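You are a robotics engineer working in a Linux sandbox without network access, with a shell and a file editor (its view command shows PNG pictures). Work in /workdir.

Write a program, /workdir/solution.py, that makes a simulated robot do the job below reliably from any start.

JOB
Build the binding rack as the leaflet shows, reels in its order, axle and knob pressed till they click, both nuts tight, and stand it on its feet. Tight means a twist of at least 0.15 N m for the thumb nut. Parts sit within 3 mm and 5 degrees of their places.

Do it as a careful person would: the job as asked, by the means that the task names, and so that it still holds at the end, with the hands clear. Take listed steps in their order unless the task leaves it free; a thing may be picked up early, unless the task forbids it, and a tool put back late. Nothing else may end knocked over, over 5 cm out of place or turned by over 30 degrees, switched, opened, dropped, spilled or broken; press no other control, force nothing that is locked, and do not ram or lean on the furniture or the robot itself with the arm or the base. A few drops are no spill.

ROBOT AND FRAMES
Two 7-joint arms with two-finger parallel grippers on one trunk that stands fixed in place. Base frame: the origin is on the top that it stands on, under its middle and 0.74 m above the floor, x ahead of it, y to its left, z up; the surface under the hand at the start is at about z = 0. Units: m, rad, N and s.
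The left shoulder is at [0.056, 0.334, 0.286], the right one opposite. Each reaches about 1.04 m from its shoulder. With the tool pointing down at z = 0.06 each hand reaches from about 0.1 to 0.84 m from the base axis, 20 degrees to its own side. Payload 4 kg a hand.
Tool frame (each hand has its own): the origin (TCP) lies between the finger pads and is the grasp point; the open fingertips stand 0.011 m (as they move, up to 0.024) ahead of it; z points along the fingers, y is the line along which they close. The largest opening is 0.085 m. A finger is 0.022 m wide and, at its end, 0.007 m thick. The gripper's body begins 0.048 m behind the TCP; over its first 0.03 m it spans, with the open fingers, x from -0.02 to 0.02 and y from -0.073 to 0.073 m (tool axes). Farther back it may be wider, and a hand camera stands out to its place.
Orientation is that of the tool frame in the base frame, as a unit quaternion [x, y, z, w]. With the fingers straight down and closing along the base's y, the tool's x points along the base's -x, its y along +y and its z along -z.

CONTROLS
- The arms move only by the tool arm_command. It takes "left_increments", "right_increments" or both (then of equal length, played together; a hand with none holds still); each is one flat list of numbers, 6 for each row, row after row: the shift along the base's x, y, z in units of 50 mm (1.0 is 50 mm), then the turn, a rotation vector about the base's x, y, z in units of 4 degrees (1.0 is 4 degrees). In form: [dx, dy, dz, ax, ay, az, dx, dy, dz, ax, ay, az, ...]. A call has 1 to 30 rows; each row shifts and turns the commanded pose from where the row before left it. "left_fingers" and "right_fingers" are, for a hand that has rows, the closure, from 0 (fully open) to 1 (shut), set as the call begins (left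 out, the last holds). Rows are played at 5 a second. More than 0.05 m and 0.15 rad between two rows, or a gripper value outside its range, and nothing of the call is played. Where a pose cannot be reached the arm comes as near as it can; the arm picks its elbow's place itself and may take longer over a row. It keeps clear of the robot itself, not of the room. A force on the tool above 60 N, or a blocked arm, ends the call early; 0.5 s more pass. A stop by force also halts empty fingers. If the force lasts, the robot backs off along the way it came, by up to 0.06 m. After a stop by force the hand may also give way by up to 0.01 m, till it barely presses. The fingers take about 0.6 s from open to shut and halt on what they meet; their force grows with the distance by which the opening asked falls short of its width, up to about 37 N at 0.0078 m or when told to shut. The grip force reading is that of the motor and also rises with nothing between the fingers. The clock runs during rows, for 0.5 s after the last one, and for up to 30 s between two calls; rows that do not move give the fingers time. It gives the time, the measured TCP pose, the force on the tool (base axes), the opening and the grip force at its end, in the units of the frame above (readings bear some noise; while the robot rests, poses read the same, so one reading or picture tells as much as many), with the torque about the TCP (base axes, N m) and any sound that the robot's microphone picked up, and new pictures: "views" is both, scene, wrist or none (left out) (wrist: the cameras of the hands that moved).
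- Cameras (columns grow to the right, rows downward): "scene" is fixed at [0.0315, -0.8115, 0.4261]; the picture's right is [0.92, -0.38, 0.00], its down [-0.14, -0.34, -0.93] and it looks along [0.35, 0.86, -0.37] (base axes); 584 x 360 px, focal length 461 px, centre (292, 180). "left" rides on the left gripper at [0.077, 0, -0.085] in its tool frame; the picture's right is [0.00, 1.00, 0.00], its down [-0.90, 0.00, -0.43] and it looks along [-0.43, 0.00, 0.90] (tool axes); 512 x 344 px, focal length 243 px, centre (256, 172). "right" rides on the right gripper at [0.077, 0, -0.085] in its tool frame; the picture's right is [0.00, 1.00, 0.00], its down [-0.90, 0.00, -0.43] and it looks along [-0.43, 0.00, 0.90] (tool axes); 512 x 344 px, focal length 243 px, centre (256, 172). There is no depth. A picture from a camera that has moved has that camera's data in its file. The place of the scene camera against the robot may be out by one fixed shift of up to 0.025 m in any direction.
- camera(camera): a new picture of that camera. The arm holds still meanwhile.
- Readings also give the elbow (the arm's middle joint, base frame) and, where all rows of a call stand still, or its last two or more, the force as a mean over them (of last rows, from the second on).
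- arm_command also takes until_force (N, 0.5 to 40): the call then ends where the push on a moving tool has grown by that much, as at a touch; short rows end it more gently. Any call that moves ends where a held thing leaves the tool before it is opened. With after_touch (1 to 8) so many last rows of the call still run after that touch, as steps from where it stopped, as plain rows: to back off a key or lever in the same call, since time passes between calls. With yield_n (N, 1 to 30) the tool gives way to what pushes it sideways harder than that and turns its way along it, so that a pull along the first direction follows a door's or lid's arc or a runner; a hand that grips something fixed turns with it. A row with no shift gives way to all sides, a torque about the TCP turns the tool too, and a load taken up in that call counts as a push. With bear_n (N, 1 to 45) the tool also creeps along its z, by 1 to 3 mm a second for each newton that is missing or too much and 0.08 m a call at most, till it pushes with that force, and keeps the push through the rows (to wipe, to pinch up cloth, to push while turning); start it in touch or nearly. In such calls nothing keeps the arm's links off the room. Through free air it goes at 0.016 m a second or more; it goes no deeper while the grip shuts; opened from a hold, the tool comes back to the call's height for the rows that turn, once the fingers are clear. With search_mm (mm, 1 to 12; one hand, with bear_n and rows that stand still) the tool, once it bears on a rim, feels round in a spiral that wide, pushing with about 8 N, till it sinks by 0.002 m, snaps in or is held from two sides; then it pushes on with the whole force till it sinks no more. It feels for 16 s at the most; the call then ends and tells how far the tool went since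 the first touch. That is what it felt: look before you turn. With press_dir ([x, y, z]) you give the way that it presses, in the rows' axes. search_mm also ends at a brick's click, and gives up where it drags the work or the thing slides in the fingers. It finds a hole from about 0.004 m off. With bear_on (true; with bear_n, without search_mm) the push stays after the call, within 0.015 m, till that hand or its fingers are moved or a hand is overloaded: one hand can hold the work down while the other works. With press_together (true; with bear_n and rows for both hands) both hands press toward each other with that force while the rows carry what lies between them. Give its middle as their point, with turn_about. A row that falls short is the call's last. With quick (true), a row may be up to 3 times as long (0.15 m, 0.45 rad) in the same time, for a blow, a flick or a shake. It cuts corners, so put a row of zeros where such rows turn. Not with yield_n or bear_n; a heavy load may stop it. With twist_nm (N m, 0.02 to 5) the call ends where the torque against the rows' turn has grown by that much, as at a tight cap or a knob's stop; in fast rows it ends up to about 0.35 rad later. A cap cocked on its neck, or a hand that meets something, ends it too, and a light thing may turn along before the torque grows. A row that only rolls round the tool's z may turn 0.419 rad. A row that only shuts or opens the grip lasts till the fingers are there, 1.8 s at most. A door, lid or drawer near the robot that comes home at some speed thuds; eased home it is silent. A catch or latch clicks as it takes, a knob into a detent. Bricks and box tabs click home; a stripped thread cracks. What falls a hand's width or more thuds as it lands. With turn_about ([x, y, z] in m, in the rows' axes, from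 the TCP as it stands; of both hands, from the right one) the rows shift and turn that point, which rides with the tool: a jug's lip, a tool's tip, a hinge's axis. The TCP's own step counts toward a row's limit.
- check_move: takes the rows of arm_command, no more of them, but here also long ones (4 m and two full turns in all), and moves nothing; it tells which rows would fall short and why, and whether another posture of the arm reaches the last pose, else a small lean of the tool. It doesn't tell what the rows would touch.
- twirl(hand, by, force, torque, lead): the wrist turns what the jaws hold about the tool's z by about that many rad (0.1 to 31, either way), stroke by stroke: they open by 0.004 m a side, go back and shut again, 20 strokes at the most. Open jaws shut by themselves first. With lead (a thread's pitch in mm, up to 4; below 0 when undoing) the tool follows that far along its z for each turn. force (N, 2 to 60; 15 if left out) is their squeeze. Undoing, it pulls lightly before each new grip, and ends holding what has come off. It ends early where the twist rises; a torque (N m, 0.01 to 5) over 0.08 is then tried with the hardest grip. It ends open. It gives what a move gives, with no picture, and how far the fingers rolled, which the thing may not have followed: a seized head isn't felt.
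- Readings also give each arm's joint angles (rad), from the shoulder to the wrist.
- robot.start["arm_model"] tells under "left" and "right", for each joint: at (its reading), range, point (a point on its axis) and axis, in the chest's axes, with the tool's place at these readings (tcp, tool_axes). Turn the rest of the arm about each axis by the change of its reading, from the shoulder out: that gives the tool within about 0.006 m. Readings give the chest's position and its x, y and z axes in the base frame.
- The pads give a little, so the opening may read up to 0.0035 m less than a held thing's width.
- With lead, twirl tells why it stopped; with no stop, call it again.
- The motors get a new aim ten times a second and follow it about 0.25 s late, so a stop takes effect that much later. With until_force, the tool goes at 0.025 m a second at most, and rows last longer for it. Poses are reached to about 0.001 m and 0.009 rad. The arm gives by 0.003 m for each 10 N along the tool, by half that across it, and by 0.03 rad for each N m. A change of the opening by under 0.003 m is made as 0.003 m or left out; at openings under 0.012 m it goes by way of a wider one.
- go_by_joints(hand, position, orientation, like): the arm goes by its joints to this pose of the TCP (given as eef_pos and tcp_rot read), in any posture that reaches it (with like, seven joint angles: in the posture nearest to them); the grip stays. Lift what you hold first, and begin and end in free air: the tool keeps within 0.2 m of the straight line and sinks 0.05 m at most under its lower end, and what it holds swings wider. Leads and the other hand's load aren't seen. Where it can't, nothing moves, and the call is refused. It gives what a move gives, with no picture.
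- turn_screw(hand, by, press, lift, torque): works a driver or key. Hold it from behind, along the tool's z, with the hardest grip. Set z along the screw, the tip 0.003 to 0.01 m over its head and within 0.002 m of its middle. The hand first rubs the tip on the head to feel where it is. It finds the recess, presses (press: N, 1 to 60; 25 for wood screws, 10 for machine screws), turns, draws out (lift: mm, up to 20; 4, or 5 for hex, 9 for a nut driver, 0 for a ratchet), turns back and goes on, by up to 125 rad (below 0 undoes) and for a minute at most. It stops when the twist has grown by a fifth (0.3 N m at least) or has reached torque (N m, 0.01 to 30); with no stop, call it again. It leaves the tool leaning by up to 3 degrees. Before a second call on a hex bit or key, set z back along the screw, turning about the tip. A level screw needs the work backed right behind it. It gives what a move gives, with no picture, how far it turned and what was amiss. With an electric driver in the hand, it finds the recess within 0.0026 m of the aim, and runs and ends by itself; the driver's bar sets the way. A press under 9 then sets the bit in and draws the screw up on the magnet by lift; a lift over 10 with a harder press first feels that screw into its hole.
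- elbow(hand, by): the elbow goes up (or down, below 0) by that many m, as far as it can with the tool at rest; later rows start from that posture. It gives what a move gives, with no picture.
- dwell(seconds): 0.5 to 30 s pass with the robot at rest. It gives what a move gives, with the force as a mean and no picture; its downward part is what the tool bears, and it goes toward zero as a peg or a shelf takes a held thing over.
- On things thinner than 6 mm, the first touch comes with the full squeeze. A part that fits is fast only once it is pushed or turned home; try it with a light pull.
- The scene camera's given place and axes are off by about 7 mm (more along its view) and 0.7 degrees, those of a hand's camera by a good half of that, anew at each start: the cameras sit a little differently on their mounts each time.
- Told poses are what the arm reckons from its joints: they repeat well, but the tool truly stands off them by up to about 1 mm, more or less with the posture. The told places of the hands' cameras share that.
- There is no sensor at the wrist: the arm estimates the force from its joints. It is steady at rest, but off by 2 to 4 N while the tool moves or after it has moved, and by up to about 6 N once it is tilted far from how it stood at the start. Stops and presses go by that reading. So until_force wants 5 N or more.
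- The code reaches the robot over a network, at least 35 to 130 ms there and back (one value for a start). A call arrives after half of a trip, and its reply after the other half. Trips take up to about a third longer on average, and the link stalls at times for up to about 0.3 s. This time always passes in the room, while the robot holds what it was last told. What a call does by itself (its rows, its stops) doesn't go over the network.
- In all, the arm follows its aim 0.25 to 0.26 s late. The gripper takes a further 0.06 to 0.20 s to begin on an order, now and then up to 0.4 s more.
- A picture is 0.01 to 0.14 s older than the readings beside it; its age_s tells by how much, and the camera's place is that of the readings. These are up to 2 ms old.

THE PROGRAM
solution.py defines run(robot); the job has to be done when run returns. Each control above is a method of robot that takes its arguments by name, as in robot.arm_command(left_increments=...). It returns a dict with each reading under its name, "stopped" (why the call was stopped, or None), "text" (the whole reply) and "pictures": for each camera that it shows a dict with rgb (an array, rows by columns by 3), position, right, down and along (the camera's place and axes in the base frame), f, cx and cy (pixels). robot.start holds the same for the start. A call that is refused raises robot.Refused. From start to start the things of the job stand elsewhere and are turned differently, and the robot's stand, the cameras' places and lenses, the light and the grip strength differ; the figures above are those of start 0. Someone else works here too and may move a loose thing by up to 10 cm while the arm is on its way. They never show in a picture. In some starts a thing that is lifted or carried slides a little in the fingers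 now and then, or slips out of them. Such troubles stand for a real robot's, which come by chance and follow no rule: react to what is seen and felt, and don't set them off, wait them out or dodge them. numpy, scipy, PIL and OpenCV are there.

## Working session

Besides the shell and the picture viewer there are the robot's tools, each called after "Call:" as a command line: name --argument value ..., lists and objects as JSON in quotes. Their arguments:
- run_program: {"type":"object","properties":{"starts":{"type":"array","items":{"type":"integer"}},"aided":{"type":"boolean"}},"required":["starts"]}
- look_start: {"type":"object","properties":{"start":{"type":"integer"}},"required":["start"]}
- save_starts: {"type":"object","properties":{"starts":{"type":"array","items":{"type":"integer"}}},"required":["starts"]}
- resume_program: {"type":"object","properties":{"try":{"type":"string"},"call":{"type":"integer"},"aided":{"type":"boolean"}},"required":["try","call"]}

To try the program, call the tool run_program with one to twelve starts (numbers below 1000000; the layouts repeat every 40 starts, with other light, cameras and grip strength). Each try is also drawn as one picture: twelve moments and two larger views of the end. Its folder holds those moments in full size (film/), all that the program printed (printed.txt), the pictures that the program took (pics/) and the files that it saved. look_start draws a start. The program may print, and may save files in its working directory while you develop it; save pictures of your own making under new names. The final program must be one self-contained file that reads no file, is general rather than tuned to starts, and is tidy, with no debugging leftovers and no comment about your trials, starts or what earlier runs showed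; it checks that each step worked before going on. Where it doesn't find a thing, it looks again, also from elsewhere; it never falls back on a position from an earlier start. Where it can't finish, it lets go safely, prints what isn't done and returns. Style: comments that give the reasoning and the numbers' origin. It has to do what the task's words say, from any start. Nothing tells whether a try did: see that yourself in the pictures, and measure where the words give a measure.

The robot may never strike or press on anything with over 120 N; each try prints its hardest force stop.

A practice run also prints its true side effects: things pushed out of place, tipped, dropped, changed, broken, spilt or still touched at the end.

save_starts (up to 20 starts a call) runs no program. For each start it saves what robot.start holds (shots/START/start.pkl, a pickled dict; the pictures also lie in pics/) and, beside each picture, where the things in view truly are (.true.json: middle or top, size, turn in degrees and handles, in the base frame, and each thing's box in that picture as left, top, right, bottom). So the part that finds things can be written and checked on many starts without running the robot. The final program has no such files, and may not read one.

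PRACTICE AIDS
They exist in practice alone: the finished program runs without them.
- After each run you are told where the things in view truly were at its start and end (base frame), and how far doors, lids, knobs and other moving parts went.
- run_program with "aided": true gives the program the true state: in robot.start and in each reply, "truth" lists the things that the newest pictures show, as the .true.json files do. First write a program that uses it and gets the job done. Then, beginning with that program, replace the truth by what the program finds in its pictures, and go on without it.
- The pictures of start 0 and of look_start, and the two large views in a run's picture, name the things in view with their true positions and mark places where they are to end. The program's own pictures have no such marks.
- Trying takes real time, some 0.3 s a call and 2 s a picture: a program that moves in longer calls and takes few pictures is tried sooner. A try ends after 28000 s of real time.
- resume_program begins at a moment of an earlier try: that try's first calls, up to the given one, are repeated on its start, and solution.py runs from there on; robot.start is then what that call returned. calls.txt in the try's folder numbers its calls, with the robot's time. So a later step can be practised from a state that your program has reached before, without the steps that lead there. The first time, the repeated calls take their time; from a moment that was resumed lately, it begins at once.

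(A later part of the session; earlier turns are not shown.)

Call:
run_program --starts '[520,523,526,529,533,536,540,543,546,550,554,557]'

```text
start 520: the program ran to its end; ended at 1449 s after 885 calls; force stops 0; side effects: none; picture: runs/052_start520/film.png
truly, at the start (base frame, m): rack frame middle [0.291, 0.066, 0.107], turned 92.0 degrees; spacer ring middle [0.42, -0.174, 0.005], turned 16.0 degrees; binding reel middle [0.168, -0.228, 0.015], turned 67.0 degrees; spacer ring middle [0.197, -0.053, 0.005], turned 90.0 degrees; binding reel middle [0.371, -0.259, 0.015], turned -16.0 degrees; spacer ring middle [0.431, -0.421, 0.005], turned 173.0 degrees; binding reel middle [0.155, -0.135, 0.015], turned 23.0 degrees; spacer ring middle [0.408, 0.02, 0.005], turned -145.0 degrees; binding reel middle [0.374, -0.071, 0.015], turned 26.0 degrees; spacer ring middle [0.236, -0.292, 0.005], turned -77.0 degrees; rail sleeve middle [0.474, 0.337, 0.06], turned -89.0 degrees; rail sleeve middle [0.475, 0.287, 0.06], turned -89.0 degrees; rail sleeve middle [0.475, 0.237, 0.06], turned -89.0 degrees; rail sleeve middle [0.476, 0.187, 0.06], turned -89.0 degrees; end cheek middle [0.241, 0.253, 0.007], turned -74.0 degrees; reel axle middle [0.473, 0.39, 0.11], turned -89.0 degrees
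truly, at the end (base frame, m): rack frame middle [0.398, -0.067, 0.059], turned 46.0 degrees; binding reel middle [0.351, -0.022, 0.091], turned -134.0 degrees; binding reel middle [0.38, -0.05, 0.091], turned 46.0 degrees; binding reel middle [0.409, -0.078, 0.091], turned 46.0 degrees; spacer ring middle [0.453, -0.12, 0.091], turned -134.0 degrees; binding reel middle [0.438, -0.106, 0.091], turned 46.0 degrees; rail sleeve middle [0.398, 0.005, 0.019], turned -134.0 degrees; rail sleeve middle [0.389, -0.131, 0.018], turned -134.0 degrees; rail sleeve middle [0.461, -0.056, 0.019], turned -134.0 degrees; rail sleeve middle [0.326, -0.07, 0.018], turned 46.0 degrees; end cheek middle [0.461, -0.128, 0.059], turned 46.0 degrees; thumb nut middle [0.507, -0.1, 0.018], turned 46.0 degrees; thumb nut middle [0.435, -0.175, 0.018], turned -134.0 degrees; axle knob middle [0.474, -0.14, 0.092], turned 46.0 degrees; thread box middle [0.21, -0.61, 0.015], turned -2.0 degrees
The rack is built and stands on its feet.

start 523: the program ran to its end; ended at 1318 s after 805 calls; force stops 0; side effects: none; picture: runs/052_start523/film.png
truly, at the start (base frame, m): rack frame middle [0.338, 0.154, 0.107], turned -8.0 degrees; spacer ring middle [0.453, 0.211, 0.005], turned 10.0 degrees; binding reel middle [0.117, -0.063, 0.015], turned -56.0 degrees; spacer ring middle [0.158, -0.254, 0.005], turned -127.0 degrees; binding reel middle [0.342, -0.231, 0.015], turned 154.0 degrees; spacer ring middle [0.189, -0.084, 0.005], turned 37.0 degrees; binding reel middle [0.15, 0.146, 0.015], turned 64.0 degrees; spacer ring middle [0.374, -0.154, 0.005], turned 88.0 degrees; binding reel middle [0.41, -0.073, 0.015], turned -18.0 degrees; spacer ring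 middle [0.331, -0.063, 0.005], turned -5.0 degrees; rail sleeve middle [0.401, 0.434, 0.06], turned -84.0 degrees; rail sleeve middle [0.406, 0.384, 0.06], turned -84.0 degrees; rail sleeve middle [0.412, 0.334, 0.06], turned -84.0 degrees; rail sleeve middle [0.417, 0.285, 0.06], turned -84.0 degrees; end cheek middle [0.222, 0.34, 0.007], turned 180.0 degrees; reel axle middle [0.396, 0.487, 0.11], turned -84.0 degrees
truly, at the end (base frame, m): rack frame middle [0.293, -0.003, 0.059], turned -15.0 degrees; spacer ring middle [0.315, 0.08, 0.092], turned 165.0 degrees; binding reel middle [0.31, 0.06, 0.092], turned -15.0 degrees; spacer ring middle [0.273, -0.076, 0.092], turned 165.0 degrees; binding reel middle [0.3, 0.021, 0.092], turned 165.0 degrees; spacer ring middle [0.305, 0.041, 0.091], turned 165.0 degrees; binding reel middle [0.289, -0.018, 0.092], turned 165.0 degrees; spacer ring middle [0.284, -0.037, 0.091], turned -15.0 degrees; binding reel middle [0.279, -0.057, 0.092], turned -15.0 degrees; spacer ring middle [0.294, 0.001, 0.091], turned -16.0 degrees; rail sleeve middle [0.334, -0.053, 0.018], turned -16.0 degrees; rail sleeve middle [0.233, -0.025, 0.018], turned 165.0 degrees; rail sleeve middle [0.356, 0.032, 0.018], turned 165.0 degrees; rail sleeve middle [0.256, 0.059, 0.018], turned 165.0 degrees; end cheek middle [0.27, -0.088, 0.059], turned -15.0 degrees; reel axle middle [0.293, -0.004, 0.092], turned 165.0 degrees
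Mishap: the red reel is no longer where it was
The rack is built and stands on its feet.

start 526: the program ran to its end; ended at 1366 s after 826 calls; force stops 0; side effects: none; picture: runs/052_start526/film.png
truly, at the start (base frame, m): rack frame middle [0.196, 0.331, 0.107], turned 3.0 degrees; spacer ring middle [0.221, -0.211, 0.005], turned -129.0 degrees; spacer ring middle [0.386, 0.172, 0.005], turned -102.0 degrees; binding reel middle [0.393, -0.18, 0.015], turned 154.0 degrees; spacer ring middle [0.287, 0.078, 0.005], turned -64.0 degrees; binding reel middle [0.233, -0.124, 0.015], turned -48.0 degrees; spacer ring middle [0.403, -0.343, 0.005], turned -131.0 degrees; binding reel middle [0.395, 0.019, 0.015], turned 11.0 degrees; spacer ring middle [0.202, 0.018, 0.005], turned 125.0 degrees; rail sleeve middle [0.415, 0.455, 0.06], turned -89.0 degrees; rail sleeve middle [0.416, 0.405, 0.06], turned -89.0 degrees; rail sleeve middle [0.417, 0.355, 0.06], turned -89.0 degrees; rail sleeve middle [0.418, 0.305, 0.06], turned -89.0 degrees; end cheek middle [0.194, 0.14, 0.007], turned -90.0 degrees; reel axle middle [0.413, 0.508, 0.11], turned -89.0 degrees; thumb nut middle [0.495, 0.297, 0.007], turned 153.0 degrees
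truly, at the end (base frame, m): rack frame middle [0.272, 0.134, 0.059], turned -7.0 degrees; spacer ring middle [0.268, 0.098, 0.091], turned 173.0 degrees; binding reel middle [0.28, 0.198, 0.091], turned -7.0 degrees; binding reel middle [0.275, 0.158, 0.091], turned 174.0 degrees; spacer ring middle [0.277, 0.178, 0.091], turned -7.0 degrees; binding reel middle [0.27, 0.118, 0.091], turned -6.0 degrees; spacer ring middle [0.263, 0.058, 0.091], turned 173.0 degrees; binding reel middle [0.265, 0.078, 0.091], turned 174.0 degrees; spacer ring middle [0.272, 0.138, 0.091], turned 175.0 degrees; rail sleeve middle [0.319, 0.09, 0.018], turned 173.0 degrees; rail sleeve middle [0.216, 0.103, 0.018], turned 173.0 degrees; rail sleeve middle [0.33, 0.177, 0.018], turned 173.0 degrees; rail sleeve middle [0.225, 0.189, 0.018], turned 173.0 degrees; end cheek middle [0.261, 0.046, 0.059], turned -7.0 degrees; reel axle middle [0.272, 0.133, 0.092], turned 173.0 degrees; thumb nut middle [0.208, 0.039, 0.018], turned 173.0 degrees
The rack is built and stands on its feet.

start 529: the program ran to its end; ended at 1423 s after 877 calls; force stops 0; side effects: none; picture: runs/052_start529/film.png
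truly, at the start (base frame, m): rack frame middle [0.423, 0.102, 0.107], turned -91.0 degrees; spacer ring middle [0.428, -0.003, 0.005], turned 6.0 degrees; binding reel middle [0.236, 0.03, 0.015], turned 45.0 degrees; spacer ring middle [0.295, -0.081, 0.005], turned 148.0 degrees; binding reel middle [0.44, -0.267, 0.015], turned -110.0 degrees; spacer ring middle [0.158, -0.292, 0.005], turned 66.0 degrees; binding reel middle [0.279, -0.281, 0.015], turned -102.0 degrees; spacer ring middle [0.214, -0.208, 0.005], turned 97.0 degrees; binding reel middle [0.281, 0.173, 0.015], turned 34.0 degrees; spacer ring middle [0.341, -0.177, 0.005], turned 30.0 degrees; rail sleeve middle [0.446, 0.413, 0.06], turned -91.0 degrees; rail sleeve middle [0.445, 0.363, 0.06], turned -91.0 degrees; rail sleeve middle [0.445, 0.313, 0.06], turned -91.0 degrees; rail sleeve middle [0.444, 0.263, 0.06], turned -91.0 degrees; end cheek middle [0.638, 0.283, 0.007], turned -108.0 degrees; reel axle middle [0.446, 0.466, 0.11], turned -91.0 degrees
truly, at the end (base frame, m): rack frame middle [0.246, -0.07, 0.059], turned -44.0 degrees; spacer ring middle [0.305, -0.008, 0.091], turned 136.0 degrees; binding reel middle [0.291, -0.023, 0.091], turned 136.0 degrees; spacer ring middle [0.277, -0.037, 0.091], turned 136.0 degrees; binding reel middle [0.263, -0.052, 0.091], turned -44.0 degrees; spacer ring middle [0.221, -0.095, 0.091], turned 136.0 degrees; binding reel middle [0.235, -0.081, 0.091], turned -44.0 degrees; spacer ring middle [0.193, -0.124, 0.091], turned 136.0 degrees; binding reel middle [0.207, -0.11, 0.091], turned 136.0 degrees; spacer ring middle [0.249, -0.067, 0.091], turned 136.0 degrees; rail sleeve middle [0.257, -0.133, 0.018], turned -44.0 degrees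; rail sleeve middle [0.182, -0.06, 0.018], turned -44.0 degrees; rail sleeve middle [0.318, -0.07, 0.019], turned 136.0 degrees; rail sleeve middle [0.243, 0.002, 0.018], turned 136.0 degrees; end cheek middle [0.185, -0.133, 0.059], turned -44.0 degrees; reel axle middle [0.245, -0.07, 0.092], turned -44.0 degrees
Mishap: the spacer slipped out of the right hand
Mishap: the spacer slipped out of the right hand
The rack is built and stands on its feet.

start 533: the program ran to its end; ended at 1640 s after 946 calls; force stops 0; side effects: none; picture: runs/052_start533/film.png
truly, at the start (base frame, m): rack frame middle [0.346, -0.121, 0.107], turned -103.0 degrees; spacer ring middle [0.354, -0.248, 0.005], turned -49.0 degrees; binding reel middle [0.301, -0.416, 0.015], turned 139.0 degrees; spacer ring middle [0.136, -0.242, 0.005], turned 175.0 degrees; binding reel middle [0.218, -0.561, 0.015], turned 101.0 degrees; binding reel middle [0.019, -0.433, 0.015], turned -56.0 degrees; spacer ring middle [0.191, -0.136, 0.005], turned -174.0 degrees; spacer ring middle [0.4, -0.506, 0.005], turned 33.0 degrees; rail sleeve middle [0.422, 0.2, 0.06], turned -95.0 degrees; rail sleeve middle [0.418, 0.15, 0.06], turned -95.0 degrees; rail sleeve middle [0.414, 0.1, 0.06], turned -95.0 degrees; rail sleeve middle [0.41, 0.05, 0.06], turned -95.0 degrees; end cheek middle [0.214, 0.131, 0.007], turned 28.0 degrees; reel axle middle [0.426, 0.253, 0.11], turned -95.0 degrees; thumb nut middle [0.051, 0.193, 0.007], turned -84.0 degrees; thumb nut middle [0.488, 0.145, 0.007], turned -91.0 degrees
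truly, at the end (base frame, m): rack frame middle [0.24, 0.016, 0.059], turned -134.0 degrees; spacer ring middle [0.301, -0.044, 0.092], turned -135.0 degrees; binding reel middle [0.287, -0.03, 0.092], turned 45.0 degrees; spacer ring middle [0.244, 0.012, 0.091], turned 46.0 degrees; binding reel middle [0.258, -0.002, 0.091], turned 45.0 degrees; spacer ring middle [0.273, -0.016, 0.091], turned -134.0 degrees; binding reel middle [0.229, 0.027, 0.091], turned 49.0 degrees; binding reel middle [0.2, 0.055, 0.091], turned 46.0 degrees; spacer ring middle [0.215, 0.041, 0.091], turned 45.0 degrees; rail sleeve middle [0.177, 0.005, 0.018], turned -134.0 degrees; rail sleeve middle [0.25, 0.079, 0.018], turned -134.0 degrees; rail sleeve middle [0.239, -0.056, 0.019], turned -134.0 degrees; rail sleeve middle [0.312, 0.017, 0.018], turned -134.0 degrees; end cheek middle [0.178, 0.078, 0.059], turned -134.0 degrees; thumb nut middle [0.204, 0.124, 0.018], turned -134.0 degrees; axle knob middle [0.165, 0.09, 0.092], turned -134.0 degrees
Mishap: the fingers did not close on the spacer
Mishap: the spacer does not come to rest in its place
Mishap: the frame is no longer where it was
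Mishap: no free way leads to the place for the spacer
The rack is built and stands on its feet.

start 536: the program ran to its end; ended at 1358 s after 842 calls; force stops 0; side effects: none; picture: runs/052_start536/film.png
truly, at the start (base frame, m): rack frame middle [0.381, 0.053, 0.107], turned -91.0 degrees; spacer ring middle [0.296, 0.225, 0.005], turned 37.0 degrees; binding reel middle [0.33, -0.318, 0.015], turned -100.0 degrees; spacer ring middle [0.24, -0.184, 0.005], turned -138.0 degrees; binding reel middle [0.237, -0.049, 0.015], turned 155.0 degrees; spacer ring middle [0.349, 0.209, 0.005], turned -93.0 degrees; binding reel middle [0.415, -0.433, 0.015], turned -10.0 degrees; spacer ring middle [0.165, -0.095, 0.005], turned -113.0 degrees; binding reel middle [0.098, -0.185, 0.015], turned -51.0 degrees; spacer ring middle [0.316, -0.177, 0.005], turned 156.0 degrees; rail sleeve middle [0.502, 0.383, 0.06], turned -63.0 degrees; rail sleeve middle [0.525, 0.339, 0.06], turned -63.0 degrees; rail sleeve middle [0.547, 0.294, 0.06], turned -63.0 degrees; rail sleeve middle [0.57, 0.25, 0.06], turned -63.0 degrees; end cheek middle [0.158, 0.084, 0.007], turned -172.0 degrees; reel axle middle [0.478, 0.43, 0.11], turned -63.0 degrees
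truly, at the end (base frame, m): rack frame middle [0.203, -0.067, 0.059], turned -45.0 degrees; spacer ring middle [0.178, -0.092, 0.091], turned 135.0 degrees; binding reel middle [0.249, -0.021, 0.091], turned -45.0 degrees; spacer ring middle [0.263, -0.006, 0.091], turned 134.0 degrees; binding reel middle [0.22, -0.05, 0.091], turned 135.0 degrees; spacer ring middle [0.149, -0.121, 0.091], turned -45.0 degrees; binding reel middle [0.192, -0.078, 0.091], turned -45.0 degrees; spacer ring middle [0.206, -0.064, 0.091], turned -45.0 degrees; binding reel middle [0.164, -0.106, 0.091], turned -45.0 degrees; spacer ring middle [0.235, -0.035, 0.091], turned 135.0 degrees; rail sleeve middle [0.201, 0.005, 0.019], turned -45.0 degrees; rail sleeve middle [0.275, -0.069, 0.018], turned 135.0 degrees; rail sleeve middle [0.14, -0.057, 0.018], turned -45.0 degrees; rail sleeve middle [0.213, -0.13, 0.018], turned -45.0 degrees; end cheek middle [0.141, -0.129, 0.059], turned -45.0 degrees; reel axle middle [0.202, -0.067, 0.092], turned -45.0 degrees
The rack is built and stands on its feet.

start 540: the program ran to its end; ended at 1400 s after 818 calls; force stops 0; side effects: none; picture: runs/052_start540/film.png
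truly, at the start (base frame, m): rack frame middle [0.39, 0.017, 0.107], turned 122.0 degrees; spacer ring middle [0.328, -0.154, 0.005], turned -69.0 degrees; binding reel middle [0.262, -0.341, 0.015], turned 163.0 degrees; spacer ring middle [0.45, -0.137, 0.005], turned -24.0 degrees; binding reel middle [0.344, -0.278, 0.015], turned -177.0 degrees; spacer ring middle [0.27, -0.05, 0.005], turned 167.0 degrees; binding reel middle [0.475, -0.417, 0.015], turned 48.0 degrees; spacer ring middle [0.167, -0.075, 0.005], turned 163.0 degrees; binding reel middle [0.221, 0.026, 0.015], turned -32.0 degrees; spacer ring middle [0.358, -0.38, 0.005], turned 97.0 degrees; rail sleeve middle [0.526, 0.325, 0.06], turned -97.0 degrees; rail sleeve middle [0.519, 0.275, 0.06], turned -97.0 degrees; rail sleeve middle [0.513, 0.226, 0.06], turned -97.0 degrees; rail sleeve middle [0.506, 0.176, 0.06], turned -97.0 degrees; end cheek middle [0.266, 0.245, 0.007], turned 123.0 degrees; reel axle middle [0.532, 0.377, 0.11], turned -97.0 degrees
truly, at the end (base frame, m): rack frame middle [0.203, -0.117, 0.059], turned -45.0 degrees; spacer ring middle [0.206, -0.114, 0.091], turned 135.0 degrees; binding reel middle [0.249, -0.071, 0.091], turned -45.0 degrees; spacer ring middle [0.235, -0.085, 0.091], turned 135.0 degrees; binding reel middle [0.22, -0.1, 0.091], turned -45.0 degrees; spacer ring middle [0.15, -0.171, 0.091], turned -45.0 degrees; binding reel middle [0.192, -0.128, 0.091], turned -45.0 degrees; spacer ring middle [0.178, -0.143, 0.091], turned -45.0 degrees; binding reel middle [0.164, -0.157, 0.091], turned -45.0 degrees; spacer ring middle [0.263, -0.056, 0.091], turned 135.0 degrees; rail sleeve middle [0.201, -0.045, 0.017], turned -45.0 degrees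; rail sleeve middle [0.276, -0.119, 0.019], turned 135.0 degrees; rail sleeve middle [0.14, -0.107, 0.018], turned 135.0 degrees; rail sleeve middle [0.214, -0.181, 0.018], turned 135.0 degrees; end cheek middle [0.141, -0.179, 0.059], turned -45.0 degrees; reel axle middle [0.203, -0.118, 0.092], turned 125.0 degrees
The rack is built and stands on its feet.

start 543: the program ran to its end; ended at 1463 s after 853 calls; force stops 0; side effects: none; picture: runs/052_start543/film.png
truly, at the start (base frame, m): rack frame middle [0.339, 0.122, 0.107], turned -96.0 degrees; spacer ring middle [0.467, 0.129, 0.005], turned -55.0 degrees; binding reel middle [0.311, -0.063, 0.015], turned 142.0 degrees; spacer ring middle [0.441, 0.064, 0.005], turned 65.0 degrees; binding reel middle [0.341, -0.161, 0.015], turned -8.0 degrees; spacer ring middle [0.237, 0.076, 0.005], turned 163.0 degrees; binding reel middle [0.144, 0.046, 0.015], turned -178.0 degrees; spacer ring middle [0.369, 0.008, 0.005], turned 168.0 degrees; binding reel middle [0.124, -0.215, 0.015], turned -61.0 degrees; spacer ring middle [0.483, -0.222, 0.005], turned -73.0 degrees; rail sleeve middle [0.545, 0.456, 0.06], turned -93.0 degrees; rail sleeve middle [0.542, 0.406, 0.06], turned -93.0 degrees; rail sleeve middle [0.54, 0.356, 0.06], turned -93.0 degrees; rail sleeve middle [0.537, 0.306, 0.06], turned -93.0 degrees; end cheek middle [0.354, 0.293, 0.007], turned 176.0 degrees; reel axle middle [0.548, 0.509, 0.11], turned -93.0 degrees
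truly, at the end (base frame, m): rack frame middle [0.202, -0.069, 0.059], turned -45.0 degrees; spacer ring middle [0.177, -0.094, 0.091], turned -45.0 degrees; binding reel middle [0.249, -0.023, 0.091], turned 134.0 degrees; spacer ring middle [0.263, -0.008, 0.092], turned -45.0 degrees; binding reel middle [0.22, -0.051, 0.091], turned -46.0 degrees; spacer ring middle [0.148, -0.122, 0.091], turned 133.0 degrees; binding reel middle [0.191, -0.08, 0.091], turned -45.0 degrees; spacer ring middle [0.234, -0.037, 0.092], turned -45.0 degrees; binding reel middle [0.163, -0.108, 0.091], turned -45.0 degrees; spacer ring middle [0.205, -0.066, 0.091], turned -45.0 degrees; rail sleeve middle [0.201, 0.004, 0.018], turned -45.0 degrees; rail sleeve middle [0.274, -0.07, 0.018], turned 135.0 degrees; rail sleeve middle [0.213, -0.132, 0.018], turned -45.0 degrees; rail sleeve middle [0.14, -0.058, 0.018], turned -45.0 degrees; end cheek middle [0.14, -0.131, 0.059], turned -45.0 degrees; reel axle middle [0.202, -0.069, 0.092], turned -45.0 degrees
Mishap: the knob does not come to rest in its place
The rack is built and stands on its feet.

start 546: the program ran to its end; ended at 1409 s after 840 calls; force stops 0; side effects: none; picture: runs/052_start546/film.png
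truly, at the start (base frame, m): rack frame middle [0.224, -0.052, 0.107], turned -113.0 degrees; spacer ring middle [0.384, -0.161, 0.005], turned 161.0 degrees; binding reel middle [0.439, -0.232, 0.015], turned 95.0 degrees; spacer ring middle [0.451, -0.394, 0.005], turned -88.0 degrees; binding reel middle [0.24, -0.489, 0.015], turned -87.0 degrees; spacer ring middle [0.414, -0.094, 0.005], turned -26.0 degrees; binding reel middle [0.191, -0.303, 0.015], turned 26.0 degrees; spacer ring middle [0.436, -0.453, 0.005], turned -159.0 degrees; binding reel middle [0.335, -0.34, 0.015], turned 84.0 degrees; spacer ring middle [0.431, -0.329, 0.005], turned 16.0 degrees; rail sleeve middle [0.461, 0.316, 0.06], turned -99.0 degrees; rail sleeve middle [0.453, 0.267, 0.06], turned -99.0 degrees; rail sleeve middle [0.445, 0.217, 0.06], turned -99.0 degrees; rail sleeve middle [0.437, 0.168, 0.06], turned -99.0 degrees; end cheek middle [0.234, 0.195, 0.007], turned 164.0 degrees; reel axle middle [0.469, 0.368, 0.11], turned -99.0 degrees
truly, at the end (base frame, m): rack frame middle [0.165, 0.115, 0.059], turned -135.0 degrees; binding reel middle [0.212, 0.069, 0.091], turned -135.0 degrees; binding reel middle [0.183, 0.098, 0.091], turned -135.0 degrees; binding reel middle [0.154, 0.126, 0.091], turned 45.0 degrees; binding reel middle [0.126, 0.155, 0.091], turned 45.0 degrees; rail sleeve middle [0.176, 0.179, 0.018], turned -135.0 degrees; rail sleeve middle [0.164, 0.043, 0.019], turned 45.0 degrees; rail sleeve middle [0.238, 0.117, 0.017], turned 45.0 degrees; end cheek middle [0.103, 0.177, 0.059], turned -135.0 degrees; thumb nut middle [0.13, 0.223, 0.018], turned -135.0 degrees; thumb nut middle [0.057, 0.149, 0.018], turned 45.0 degrees; axle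 knob middle [0.09, 0.19, 0.092], turned -135.0 degrees
Mishap: the frame is no longer where it was
The rack is built and stands on its feet.

start 550: the program ran to its end; ended at 1188 s after 623 calls; force stops 0; side effects: none; picture: runs/052_start550/film.png
truly, at the start (base frame, m): rack frame middle [0.375, -0.021, 0.107], turned 156.0 degrees; binding reel middle [0.25, -0.158, 0.015], turned -161.0 degrees; spacer ring middle [0.543, 0.174, 0.005], turned 105.0 degrees; binding reel middle [0.354, -0.192, 0.015], turned -55.0 degrees; spacer ring middle [0.225, -0.252, 0.005], turned -79.0 degrees; binding reel middle [0.367, -0.32, 0.015], turned 121.0 degrees; spacer ring middle [0.286, -0.242, 0.005], turned -5.0 degrees; binding reel middle [0.483, -0.382, 0.015], turned 159.0 degrees; spacer ring middle [0.295, -0.309, 0.005], turned -178.0 degrees; rail sleeve middle [0.442, 0.322, 0.06], turned -85.0 degrees; rail sleeve middle [0.446, 0.272, 0.06], turned -85.0 degrees; rail sleeve middle [0.45, 0.222, 0.06], turned -85.0 degrees; rail sleeve middle [0.454, 0.172, 0.06], turned -85.0 degrees; end cheek middle [0.304, 0.169, 0.007], turned -66.0 degrees; reel axle middle [0.437, 0.375, 0.11], turned -85.0 degrees; axle knob middle [0.474, -0.163, 0.01], turned -146.0 degrees
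truly, at the end (base frame, m): rack frame middle [0.371, -0.024, 0.107], turned 148.0 degrees; binding reel middle [0.354, -0.052, 0.042], turned -90.0 degrees; spacer ring middle [0.354, -0.052, 0.181], turned 37.0 degrees; binding reel middle [0.354, -0.051, 0.082], turned -26.0 degrees; binding reel middle [0.354, -0.052, 0.122], turned 113.0 degrees; binding reel middle [0.353, -0.052, 0.161], turned -173.0 degrees; rail sleeve middle [0.437, -0.016, 0.058], turned -70.0 degrees; rail sleeve middle [0.349, 0.038, 0.058], turned -91.0 degrees; rail sleeve middle [0.508, 0.016, 0.009], turned -22.0 degrees; rail sleeve middle [0.437, -0.016, 0.145], turned -113.0 degrees; end cheek middle [0.24, 0.149, 0.007], turned 45.0 degrees; reel axle middle [0.354, -0.052, 0.108], turned -152.0 degrees; thumb nut middle [0.117, 0.232, 0.007], turned -48.0 degrees; axle knob middle [0.32, 0.299, 0.01], turned -56.0 degrees
Mishap: the teal reel is no longer where it was
Mishap: the sleeve does not come to rest in its place
Mishap: the sleeve fell when it was let go
Mishap: the hands cannot get at the sleeve as they need to
Mishap: the hands cannot get at the sleeve as they need to
Mishap: the hands cannot get at the sleeve as they need to
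Stopped: that did not get better with more tries. Not done: sleeve, cheek, nut, nut, knob, standing the rack up

start 554: the program ran to its end; ended at 1326 s after 813 calls; force stops 0; side effects: none; picture: runs/052_start554/film.png
truly, at the start (base frame, m): rack frame middle [0.369, 0.056, 0.107], turned -30.0 degrees; spacer ring middle [0.328, -0.21, 0.005], turned 74.0 degrees; binding reel middle [0.31, -0.32, 0.015], turned -176.0 degrees; spacer ring middle [0.239, 0.035, 0.005], turned 111.0 degrees; binding reel middle [0.383, -0.42, 0.015], turned -139.0 degrees; spacer ring middle [0.174, -0.17, 0.005], turned -84.0 degrees; binding reel middle [0.278, -0.113, 0.015], turned -165.0 degrees; spacer ring middle [0.374, -0.284, 0.005], turned -98.0 degrees; binding reel middle [0.144, 0.02, 0.015], turned 157.0 degrees; spacer ring middle [0.384, -0.15, 0.005], turned 15.0 degrees; rail sleeve middle [0.466, 0.355, 0.06], turned -62.0 degrees; rail sleeve middle [0.489, 0.311, 0.06], turned -62.0 degrees; rail sleeve middle [0.513, 0.267, 0.06], turned -62.0 degrees; rail sleeve middle [0.536, 0.223, 0.06], turned -62.0 degrees; end cheek middle [0.291, 0.251, 0.007], turned -68.0 degrees; reel axle middle [0.441, 0.402, 0.11], turned -62.0 degrees
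truly, at the end (base frame, m): rack frame middle [0.282, -0.076, 0.059], turned -37.0 degrees; spacer ring middle [0.285, -0.073, 0.091], turned 143.0 degrees; binding reel middle [0.322, -0.024, 0.091], turned -37.0 degrees; spacer ring middle [0.334, -0.008, 0.091], turned -37.0 degrees; binding reel middle [0.297, -0.057, 0.091], turned -37.0 degrees; spacer ring middle [0.261, -0.105, 0.091], turned -37.0 degrees; binding reel middle [0.273, -0.089, 0.091], turned 141.0 degrees; spacer ring middle [0.31, -0.04, 0.091], turned -37.0 degrees; binding reel middle [0.249, -0.121, 0.091], turned 142.0 degrees; spacer ring middle [0.236, -0.137, 0.091], turned -38.0 degrees; rail sleeve middle [0.271, -0.005, 0.018], turned -37.0 degrees; rail sleeve middle [0.354, -0.068, 0.018], turned 143.0 degrees; rail sleeve middle [0.302, -0.137, 0.018], turned -34.0 degrees; rail sleeve middle [0.218, -0.075, 0.018], turned -36.0 degrees; end cheek middle [0.23, -0.147, 0.059], turned -37.0 degrees; reel axle middle [0.282, -0.077, 0.092], turned -36.0 degrees
The rack is built and stands on its feet.

start 557: the program ran to its end; ended at 1367 s after 827 calls; force stops 0; side effects: none; picture: runs/052_start557/film.png
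truly, at the start (base frame, m): rack frame middle [0.31, -0.041, 0.107], turned 35.0 degrees; spacer ring middle [0.436, -0.169, 0.005], turned 109.0 degrees; binding reel middle [0.165, -0.14, 0.015], turned 10.0 degrees; spacer ring middle [0.499, -0.066, 0.005], turned -12.0 degrees; binding reel middle [0.35, -0.195, 0.015], turned -138.0 degrees; spacer ring middle [0.233, -0.368, 0.005], turned -106.0 degrees; binding reel middle [0.387, -0.344, 0.015], turned 165.0 degrees; spacer ring middle [0.435, -0.097, 0.005], turned 140.0 degrees; binding reel middle [0.216, -0.266, 0.015], turned 166.0 degrees; spacer ring middle [0.519, -0.418, 0.005], turned 30.0 degrees; rail sleeve middle [0.52, 0.253, 0.06], turned -121.0 degrees; rail sleeve middle [0.494, 0.21, 0.06], turned -121.0 degrees; rail sleeve middle [0.468, 0.167, 0.06], turned -121.0 degrees; rail sleeve middle [0.442, 0.124, 0.06], turned -121.0 degrees; end cheek middle [0.174, 0.163, 0.007], turned -145.0 degrees; reel axle middle [0.547, 0.298, 0.11], turned -121.0 degrees
truly, at the end (base frame, m): rack frame middle [0.396, -0.177, 0.059], turned 34.0 degrees; binding reel middle [0.359, -0.123, 0.091], turned 34.0 degrees; spacer ring middle [0.438, -0.24, 0.091], turned 34.0 degrees; binding reel middle [0.382, -0.157, 0.091], turned 34.0 degrees; binding reel middle [0.405, -0.19, 0.091], turned -146.0 degrees; binding reel middle [0.427, -0.224, 0.091], turned -146.0 degrees; rail sleeve middle [0.373, -0.238, 0.018], turned -146.0 degrees; rail sleeve middle [0.459, -0.18, 0.018], turned -146.0 degrees; rail sleeve middle [0.411, -0.107, 0.019], turned 34.0 degrees; rail sleeve middle [0.325, -0.165, 0.018], turned 34.0 degrees; end cheek middle [0.445, -0.25, 0.059], turned 34.0 degrees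; reel axle middle [0.396, -0.178, 0.092], turned -146.0 degrees; thumb nut middle [0.495, -0.232, 0.018], turned -146.0 degrees; thumb nut middle [0.409, -0.291, 0.018], turned -146.0 degrees; axle knob middle [0.455, -0.265, 0.092], turned 34.0 degrees
Mishap: the spacer is no longer where it was
The rack is built and stands on its feet.
```

```bash
cd /workdir && cmp solution.py final_v3.py && ls runs/052_start550 && ls runs/052_start550/pics | wc -l && cat runs/052_start550/printed.txt && sed -n '380,500p' runs/052_start550/calls.txt | cut -c1-200
```

```text
calls.txt
film
film.png
pics
printed.txt
solution.py
160
Mishap: the teal reel is no longer where it was
Mishap: the sleeve does not come to rest in its place
Mishap: the sleeve fell when it was let go
Mishap: the hands cannot get at the sleeve as they need to
Mishap: the hands cannot get at the sleeve as they need to
Mishap: the hands cannot get at the sleeve as they need to
Stopped: that did not get better with more tries. Not done: sleeve, cheek, nut, nut, knob, standing the rack up
380 616.8 s arm_command
381 617.6 s arm_command
382 618.7 s arm_command
383 620.5 s arm_command
384 622.4 s arm_command
385 624.4 s go_by_joints
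386 625.2 s arm_command
387 625.2 s camera
388 627.2 s arm_command
389 628.8 s arm_command
390 629.9 s arm_command
391 630.7 s arm_command
392 637.2 s arm_command
393 640.6 s arm_command
394 641.6 s arm_command
395 646.3 s arm_command
396 648.1 s arm_command
397 650.5 s go_by_joints
398 651.3 s arm_command
399 651.3 s camera
400 653.3 s arm_command
401 654.0 s arm_command
402 654.1 s camera
403 655.5 s arm_command
404 657.0 s arm_command
405 658.1 s arm_command
406 658.9 s arm_command
407 659.8 s arm_command
408 661.6 s arm_command
409 663.5 s arm_command
410 665.8 s go_by_joints
411 666.5 s arm_command
412 666.6 s camera
413 668.6 s arm_command
414 670.1 s arm_command
415 671.3 s arm_command
416 672.0 s arm_command
417 673.4 s arm_command
418 675.3 s arm_command
419 677.0 s arm_command
420 678.8 s arm_command
421 680.5 s arm_command
422 682.2 s arm_command
423 684.0 s arm_command
424 685.7 s arm_command
425 687.5 s arm_command
426 689.2 s arm_command
427 691.0 s arm_command
428 692.7 s arm_command
429 694.5 s arm_command
430 696.2 s arm_command
431 698.0 s arm_command
432 699.8 s arm_command
433 701.5 s arm_command
434 703.2 s arm_command
435 705.0 s arm_command
436 706.7 s arm_command
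437 708.5 s arm_command
438 710.2 s arm_command
439 712.0 s arm_command
440 713.7 s arm_command
441 715.5 s arm_command
442 716.8 s arm_command
443 718.6 s arm_command
444 719.5 s go_by_joints
445 720.2 s arm_command
446 720.3 s camera
447 722.3 s arm_command
448 723.9 s arm_command
449 725.0 s arm_command
450 725.8 s arm_command
451 727.2 s arm_command
452 729.1 s arm_command
453 730.9 s arm_command
454 732.6 s arm_command
455 734.4 s arm_command
456 736.1 s arm_command
457 737.9 s arm_command
458 739.6 s arm_command
459 741.4 s arm_command
460 743.1 s arm_command
461 744.9 s arm_command
462 746.6 s arm_command
463 748.4 s arm_command
464 750.1 s arm_command
465 751.8 s arm_command
466 753.6 s arm_command
467 755.4 s arm_command
468 757.1 s arm_command
469 758.9 s arm_command
470 760.6 s arm_command
471 762.4 s arm_command
472 764.1 s arm_command
473 765.9 s arm_command
474 767.6 s arm_command
475 771.4 s arm_command
476 773.3 s arm_command
477 776.1 s arm_command
478 777.0 s arm_command
479 780.4 s arm_command
480 782.1 s arm_command
481 786.1 s go_by_joints
482 787.5 s arm_command
483 790.0 s go_by_joints
484 791.8 s go_by_joints
485 793.2 s arm_command
486 793.3 s camera
487 796.9 s go_by_joints
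488 797.7 s arm_command
489 797.7 s camera
490 804.0 s go_by_joints
491 804.7 s arm_command
492 804.8 s camera
493 812.0 s go_by_joints
494 813.9 s go_by_joints
495 816.9 s go_by_joints
496 817.6 s arm_command
497 817.7 s camera
498 819.7 s arm_command
499 820.4 s arm_command
500 820.5 s camera
```

View /workdir/runs/052_start550/film.png

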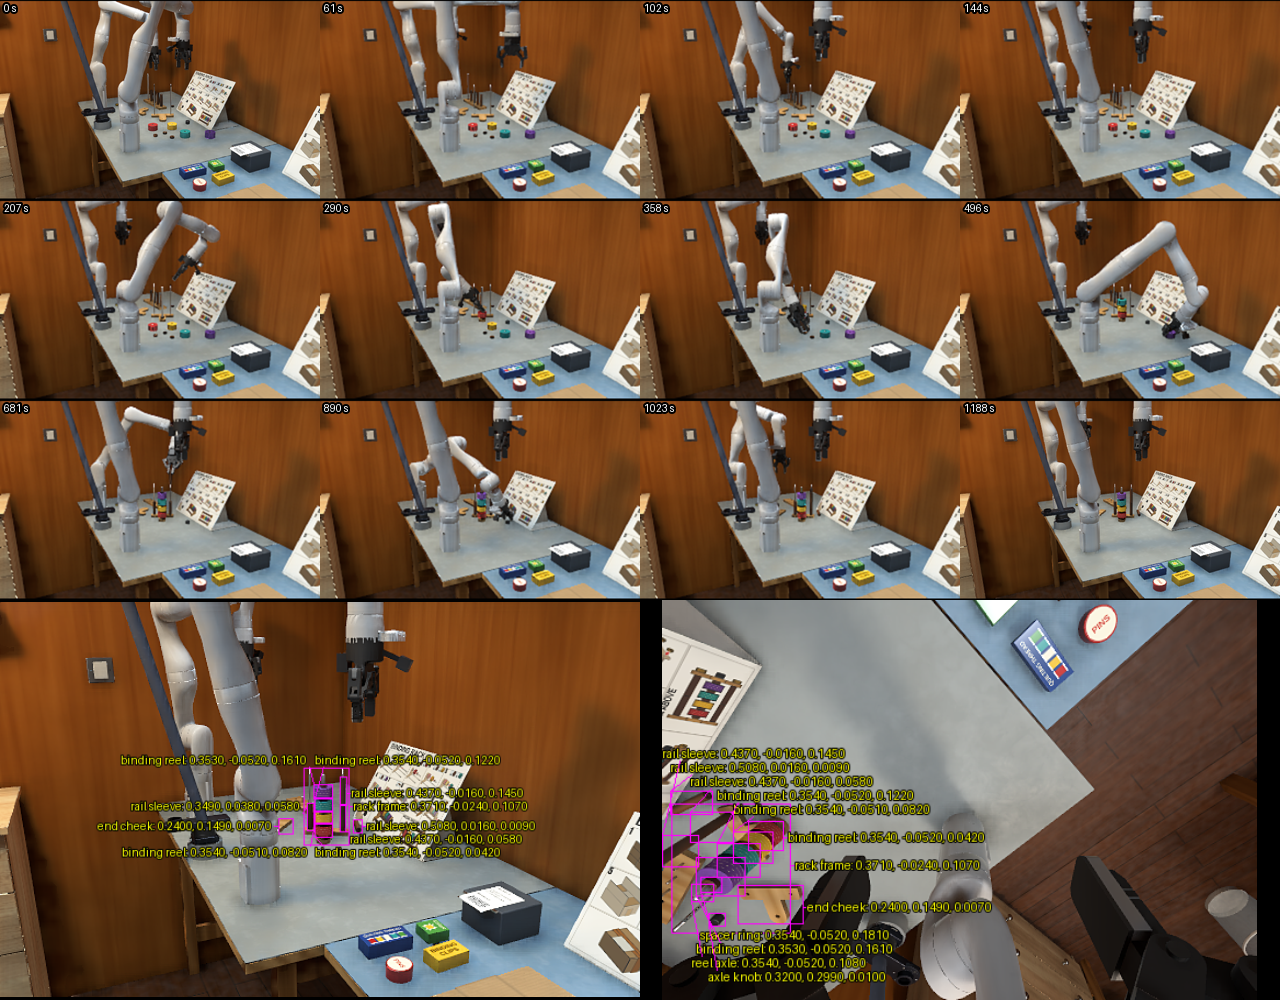

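```bash
cd /workdir && ls runs/052_start550/pics | grep png | tr '\n' ' '; cat tmp/m.py; grep -n camera runs/052_start550/calls.txt | cut -d: -f2 | awk '{printf "%d:%s ", NR, $1}'
```

```text
000_left.png 000_right.png 000_scene.png 004_right.png 008_right.png 012_right.png 016_right.png 020_left.png 024_left.png 028_left.png 031_left.png 037_left.png 041_left.png 056_left.png 089_right.png 093_right.png 111_right.png 135_right.png 138_right.png 149_right.png 165_right.png 168_right.png 179_right.png 194_right.png 197_right.png 211_right.png 228_right.png 231_right.png 246_right.png 260_right.png 263_right.png 269_right.png 272_right.png 275_right.png 279_right.png 282_right.png 293_right.png 306_right.png 309_right.png 319_right.png 332_right.png 335_right.png 346_right.png 360_left.png 363_left.png 374_left.png 387_left.png 390_left.png 401_left.png 413_left.png 416_left.png 429_left.png 442_left.png 445_left.png 455_left.png 491_left.png 532_right.png 536_right.png 539_right.png 544_left.png 547_left.png 557_left.png 570_left.png 573_left.png 585_left.png 598_left.png 601_left.png 611_left.png 628_right.png 631_right.png 634_right.png 641_left.png 644_left.png 647_left.png 655_right.png 658_right.png 661_right.png 667_left.png 670_left.png 673_left.png import sys,glob,cv2,numpy as np
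run,cols,scale=sys.argv[1],int(sys.argv[2]),float(sys.argv[3])
ims=[]
for n in sys.argv[4:]:
    f=glob.glob(f'runs/{run}/pics/{int(n):03d}_*.png')[0]
    im=cv2.resize(cv2.imread(f),None,fx=scale,fy=scale); cv2.putText(im,f.split('/')[-1],(5,15),0,0.5,(0,255,255)); ims.append(im)
while len(ims)%cols: ims.append(ims[0]*0)
cv2.imwrite('tmp/a.png',np.vstack([np.hstack(ims[i:i+cols]) for i in range(0,len(ims),cols)]))
1:3 2:6 3:9 4:12 5:15 6:18 7:21 8:24 9:29 10:32 11:45 12:73 13:76 14:92 15:113 16:116 17:126 18:139 19:142 20:152 21:166 22:169 23:182 24:197 25:200 26:214 27:227 28:230 29:235 30:238 31:241 32:245 33:248 34:258 35:270 36:273 37:283 38:295 39:298 40:308 41:321 42:324 43:335 44:347 45:350 46:360 47:372 48:375 49:387 50:399 51:402 52:412 53:446 54:486 55:489 56:492 57:497 58:500 59:510 60:522 61:525 62:536 63:548 64:551 65:561 66:577 67:580 68:583 69:590 70:593 71:596 72:603 73:606 74:609 75:615 76:618 77:621 
```

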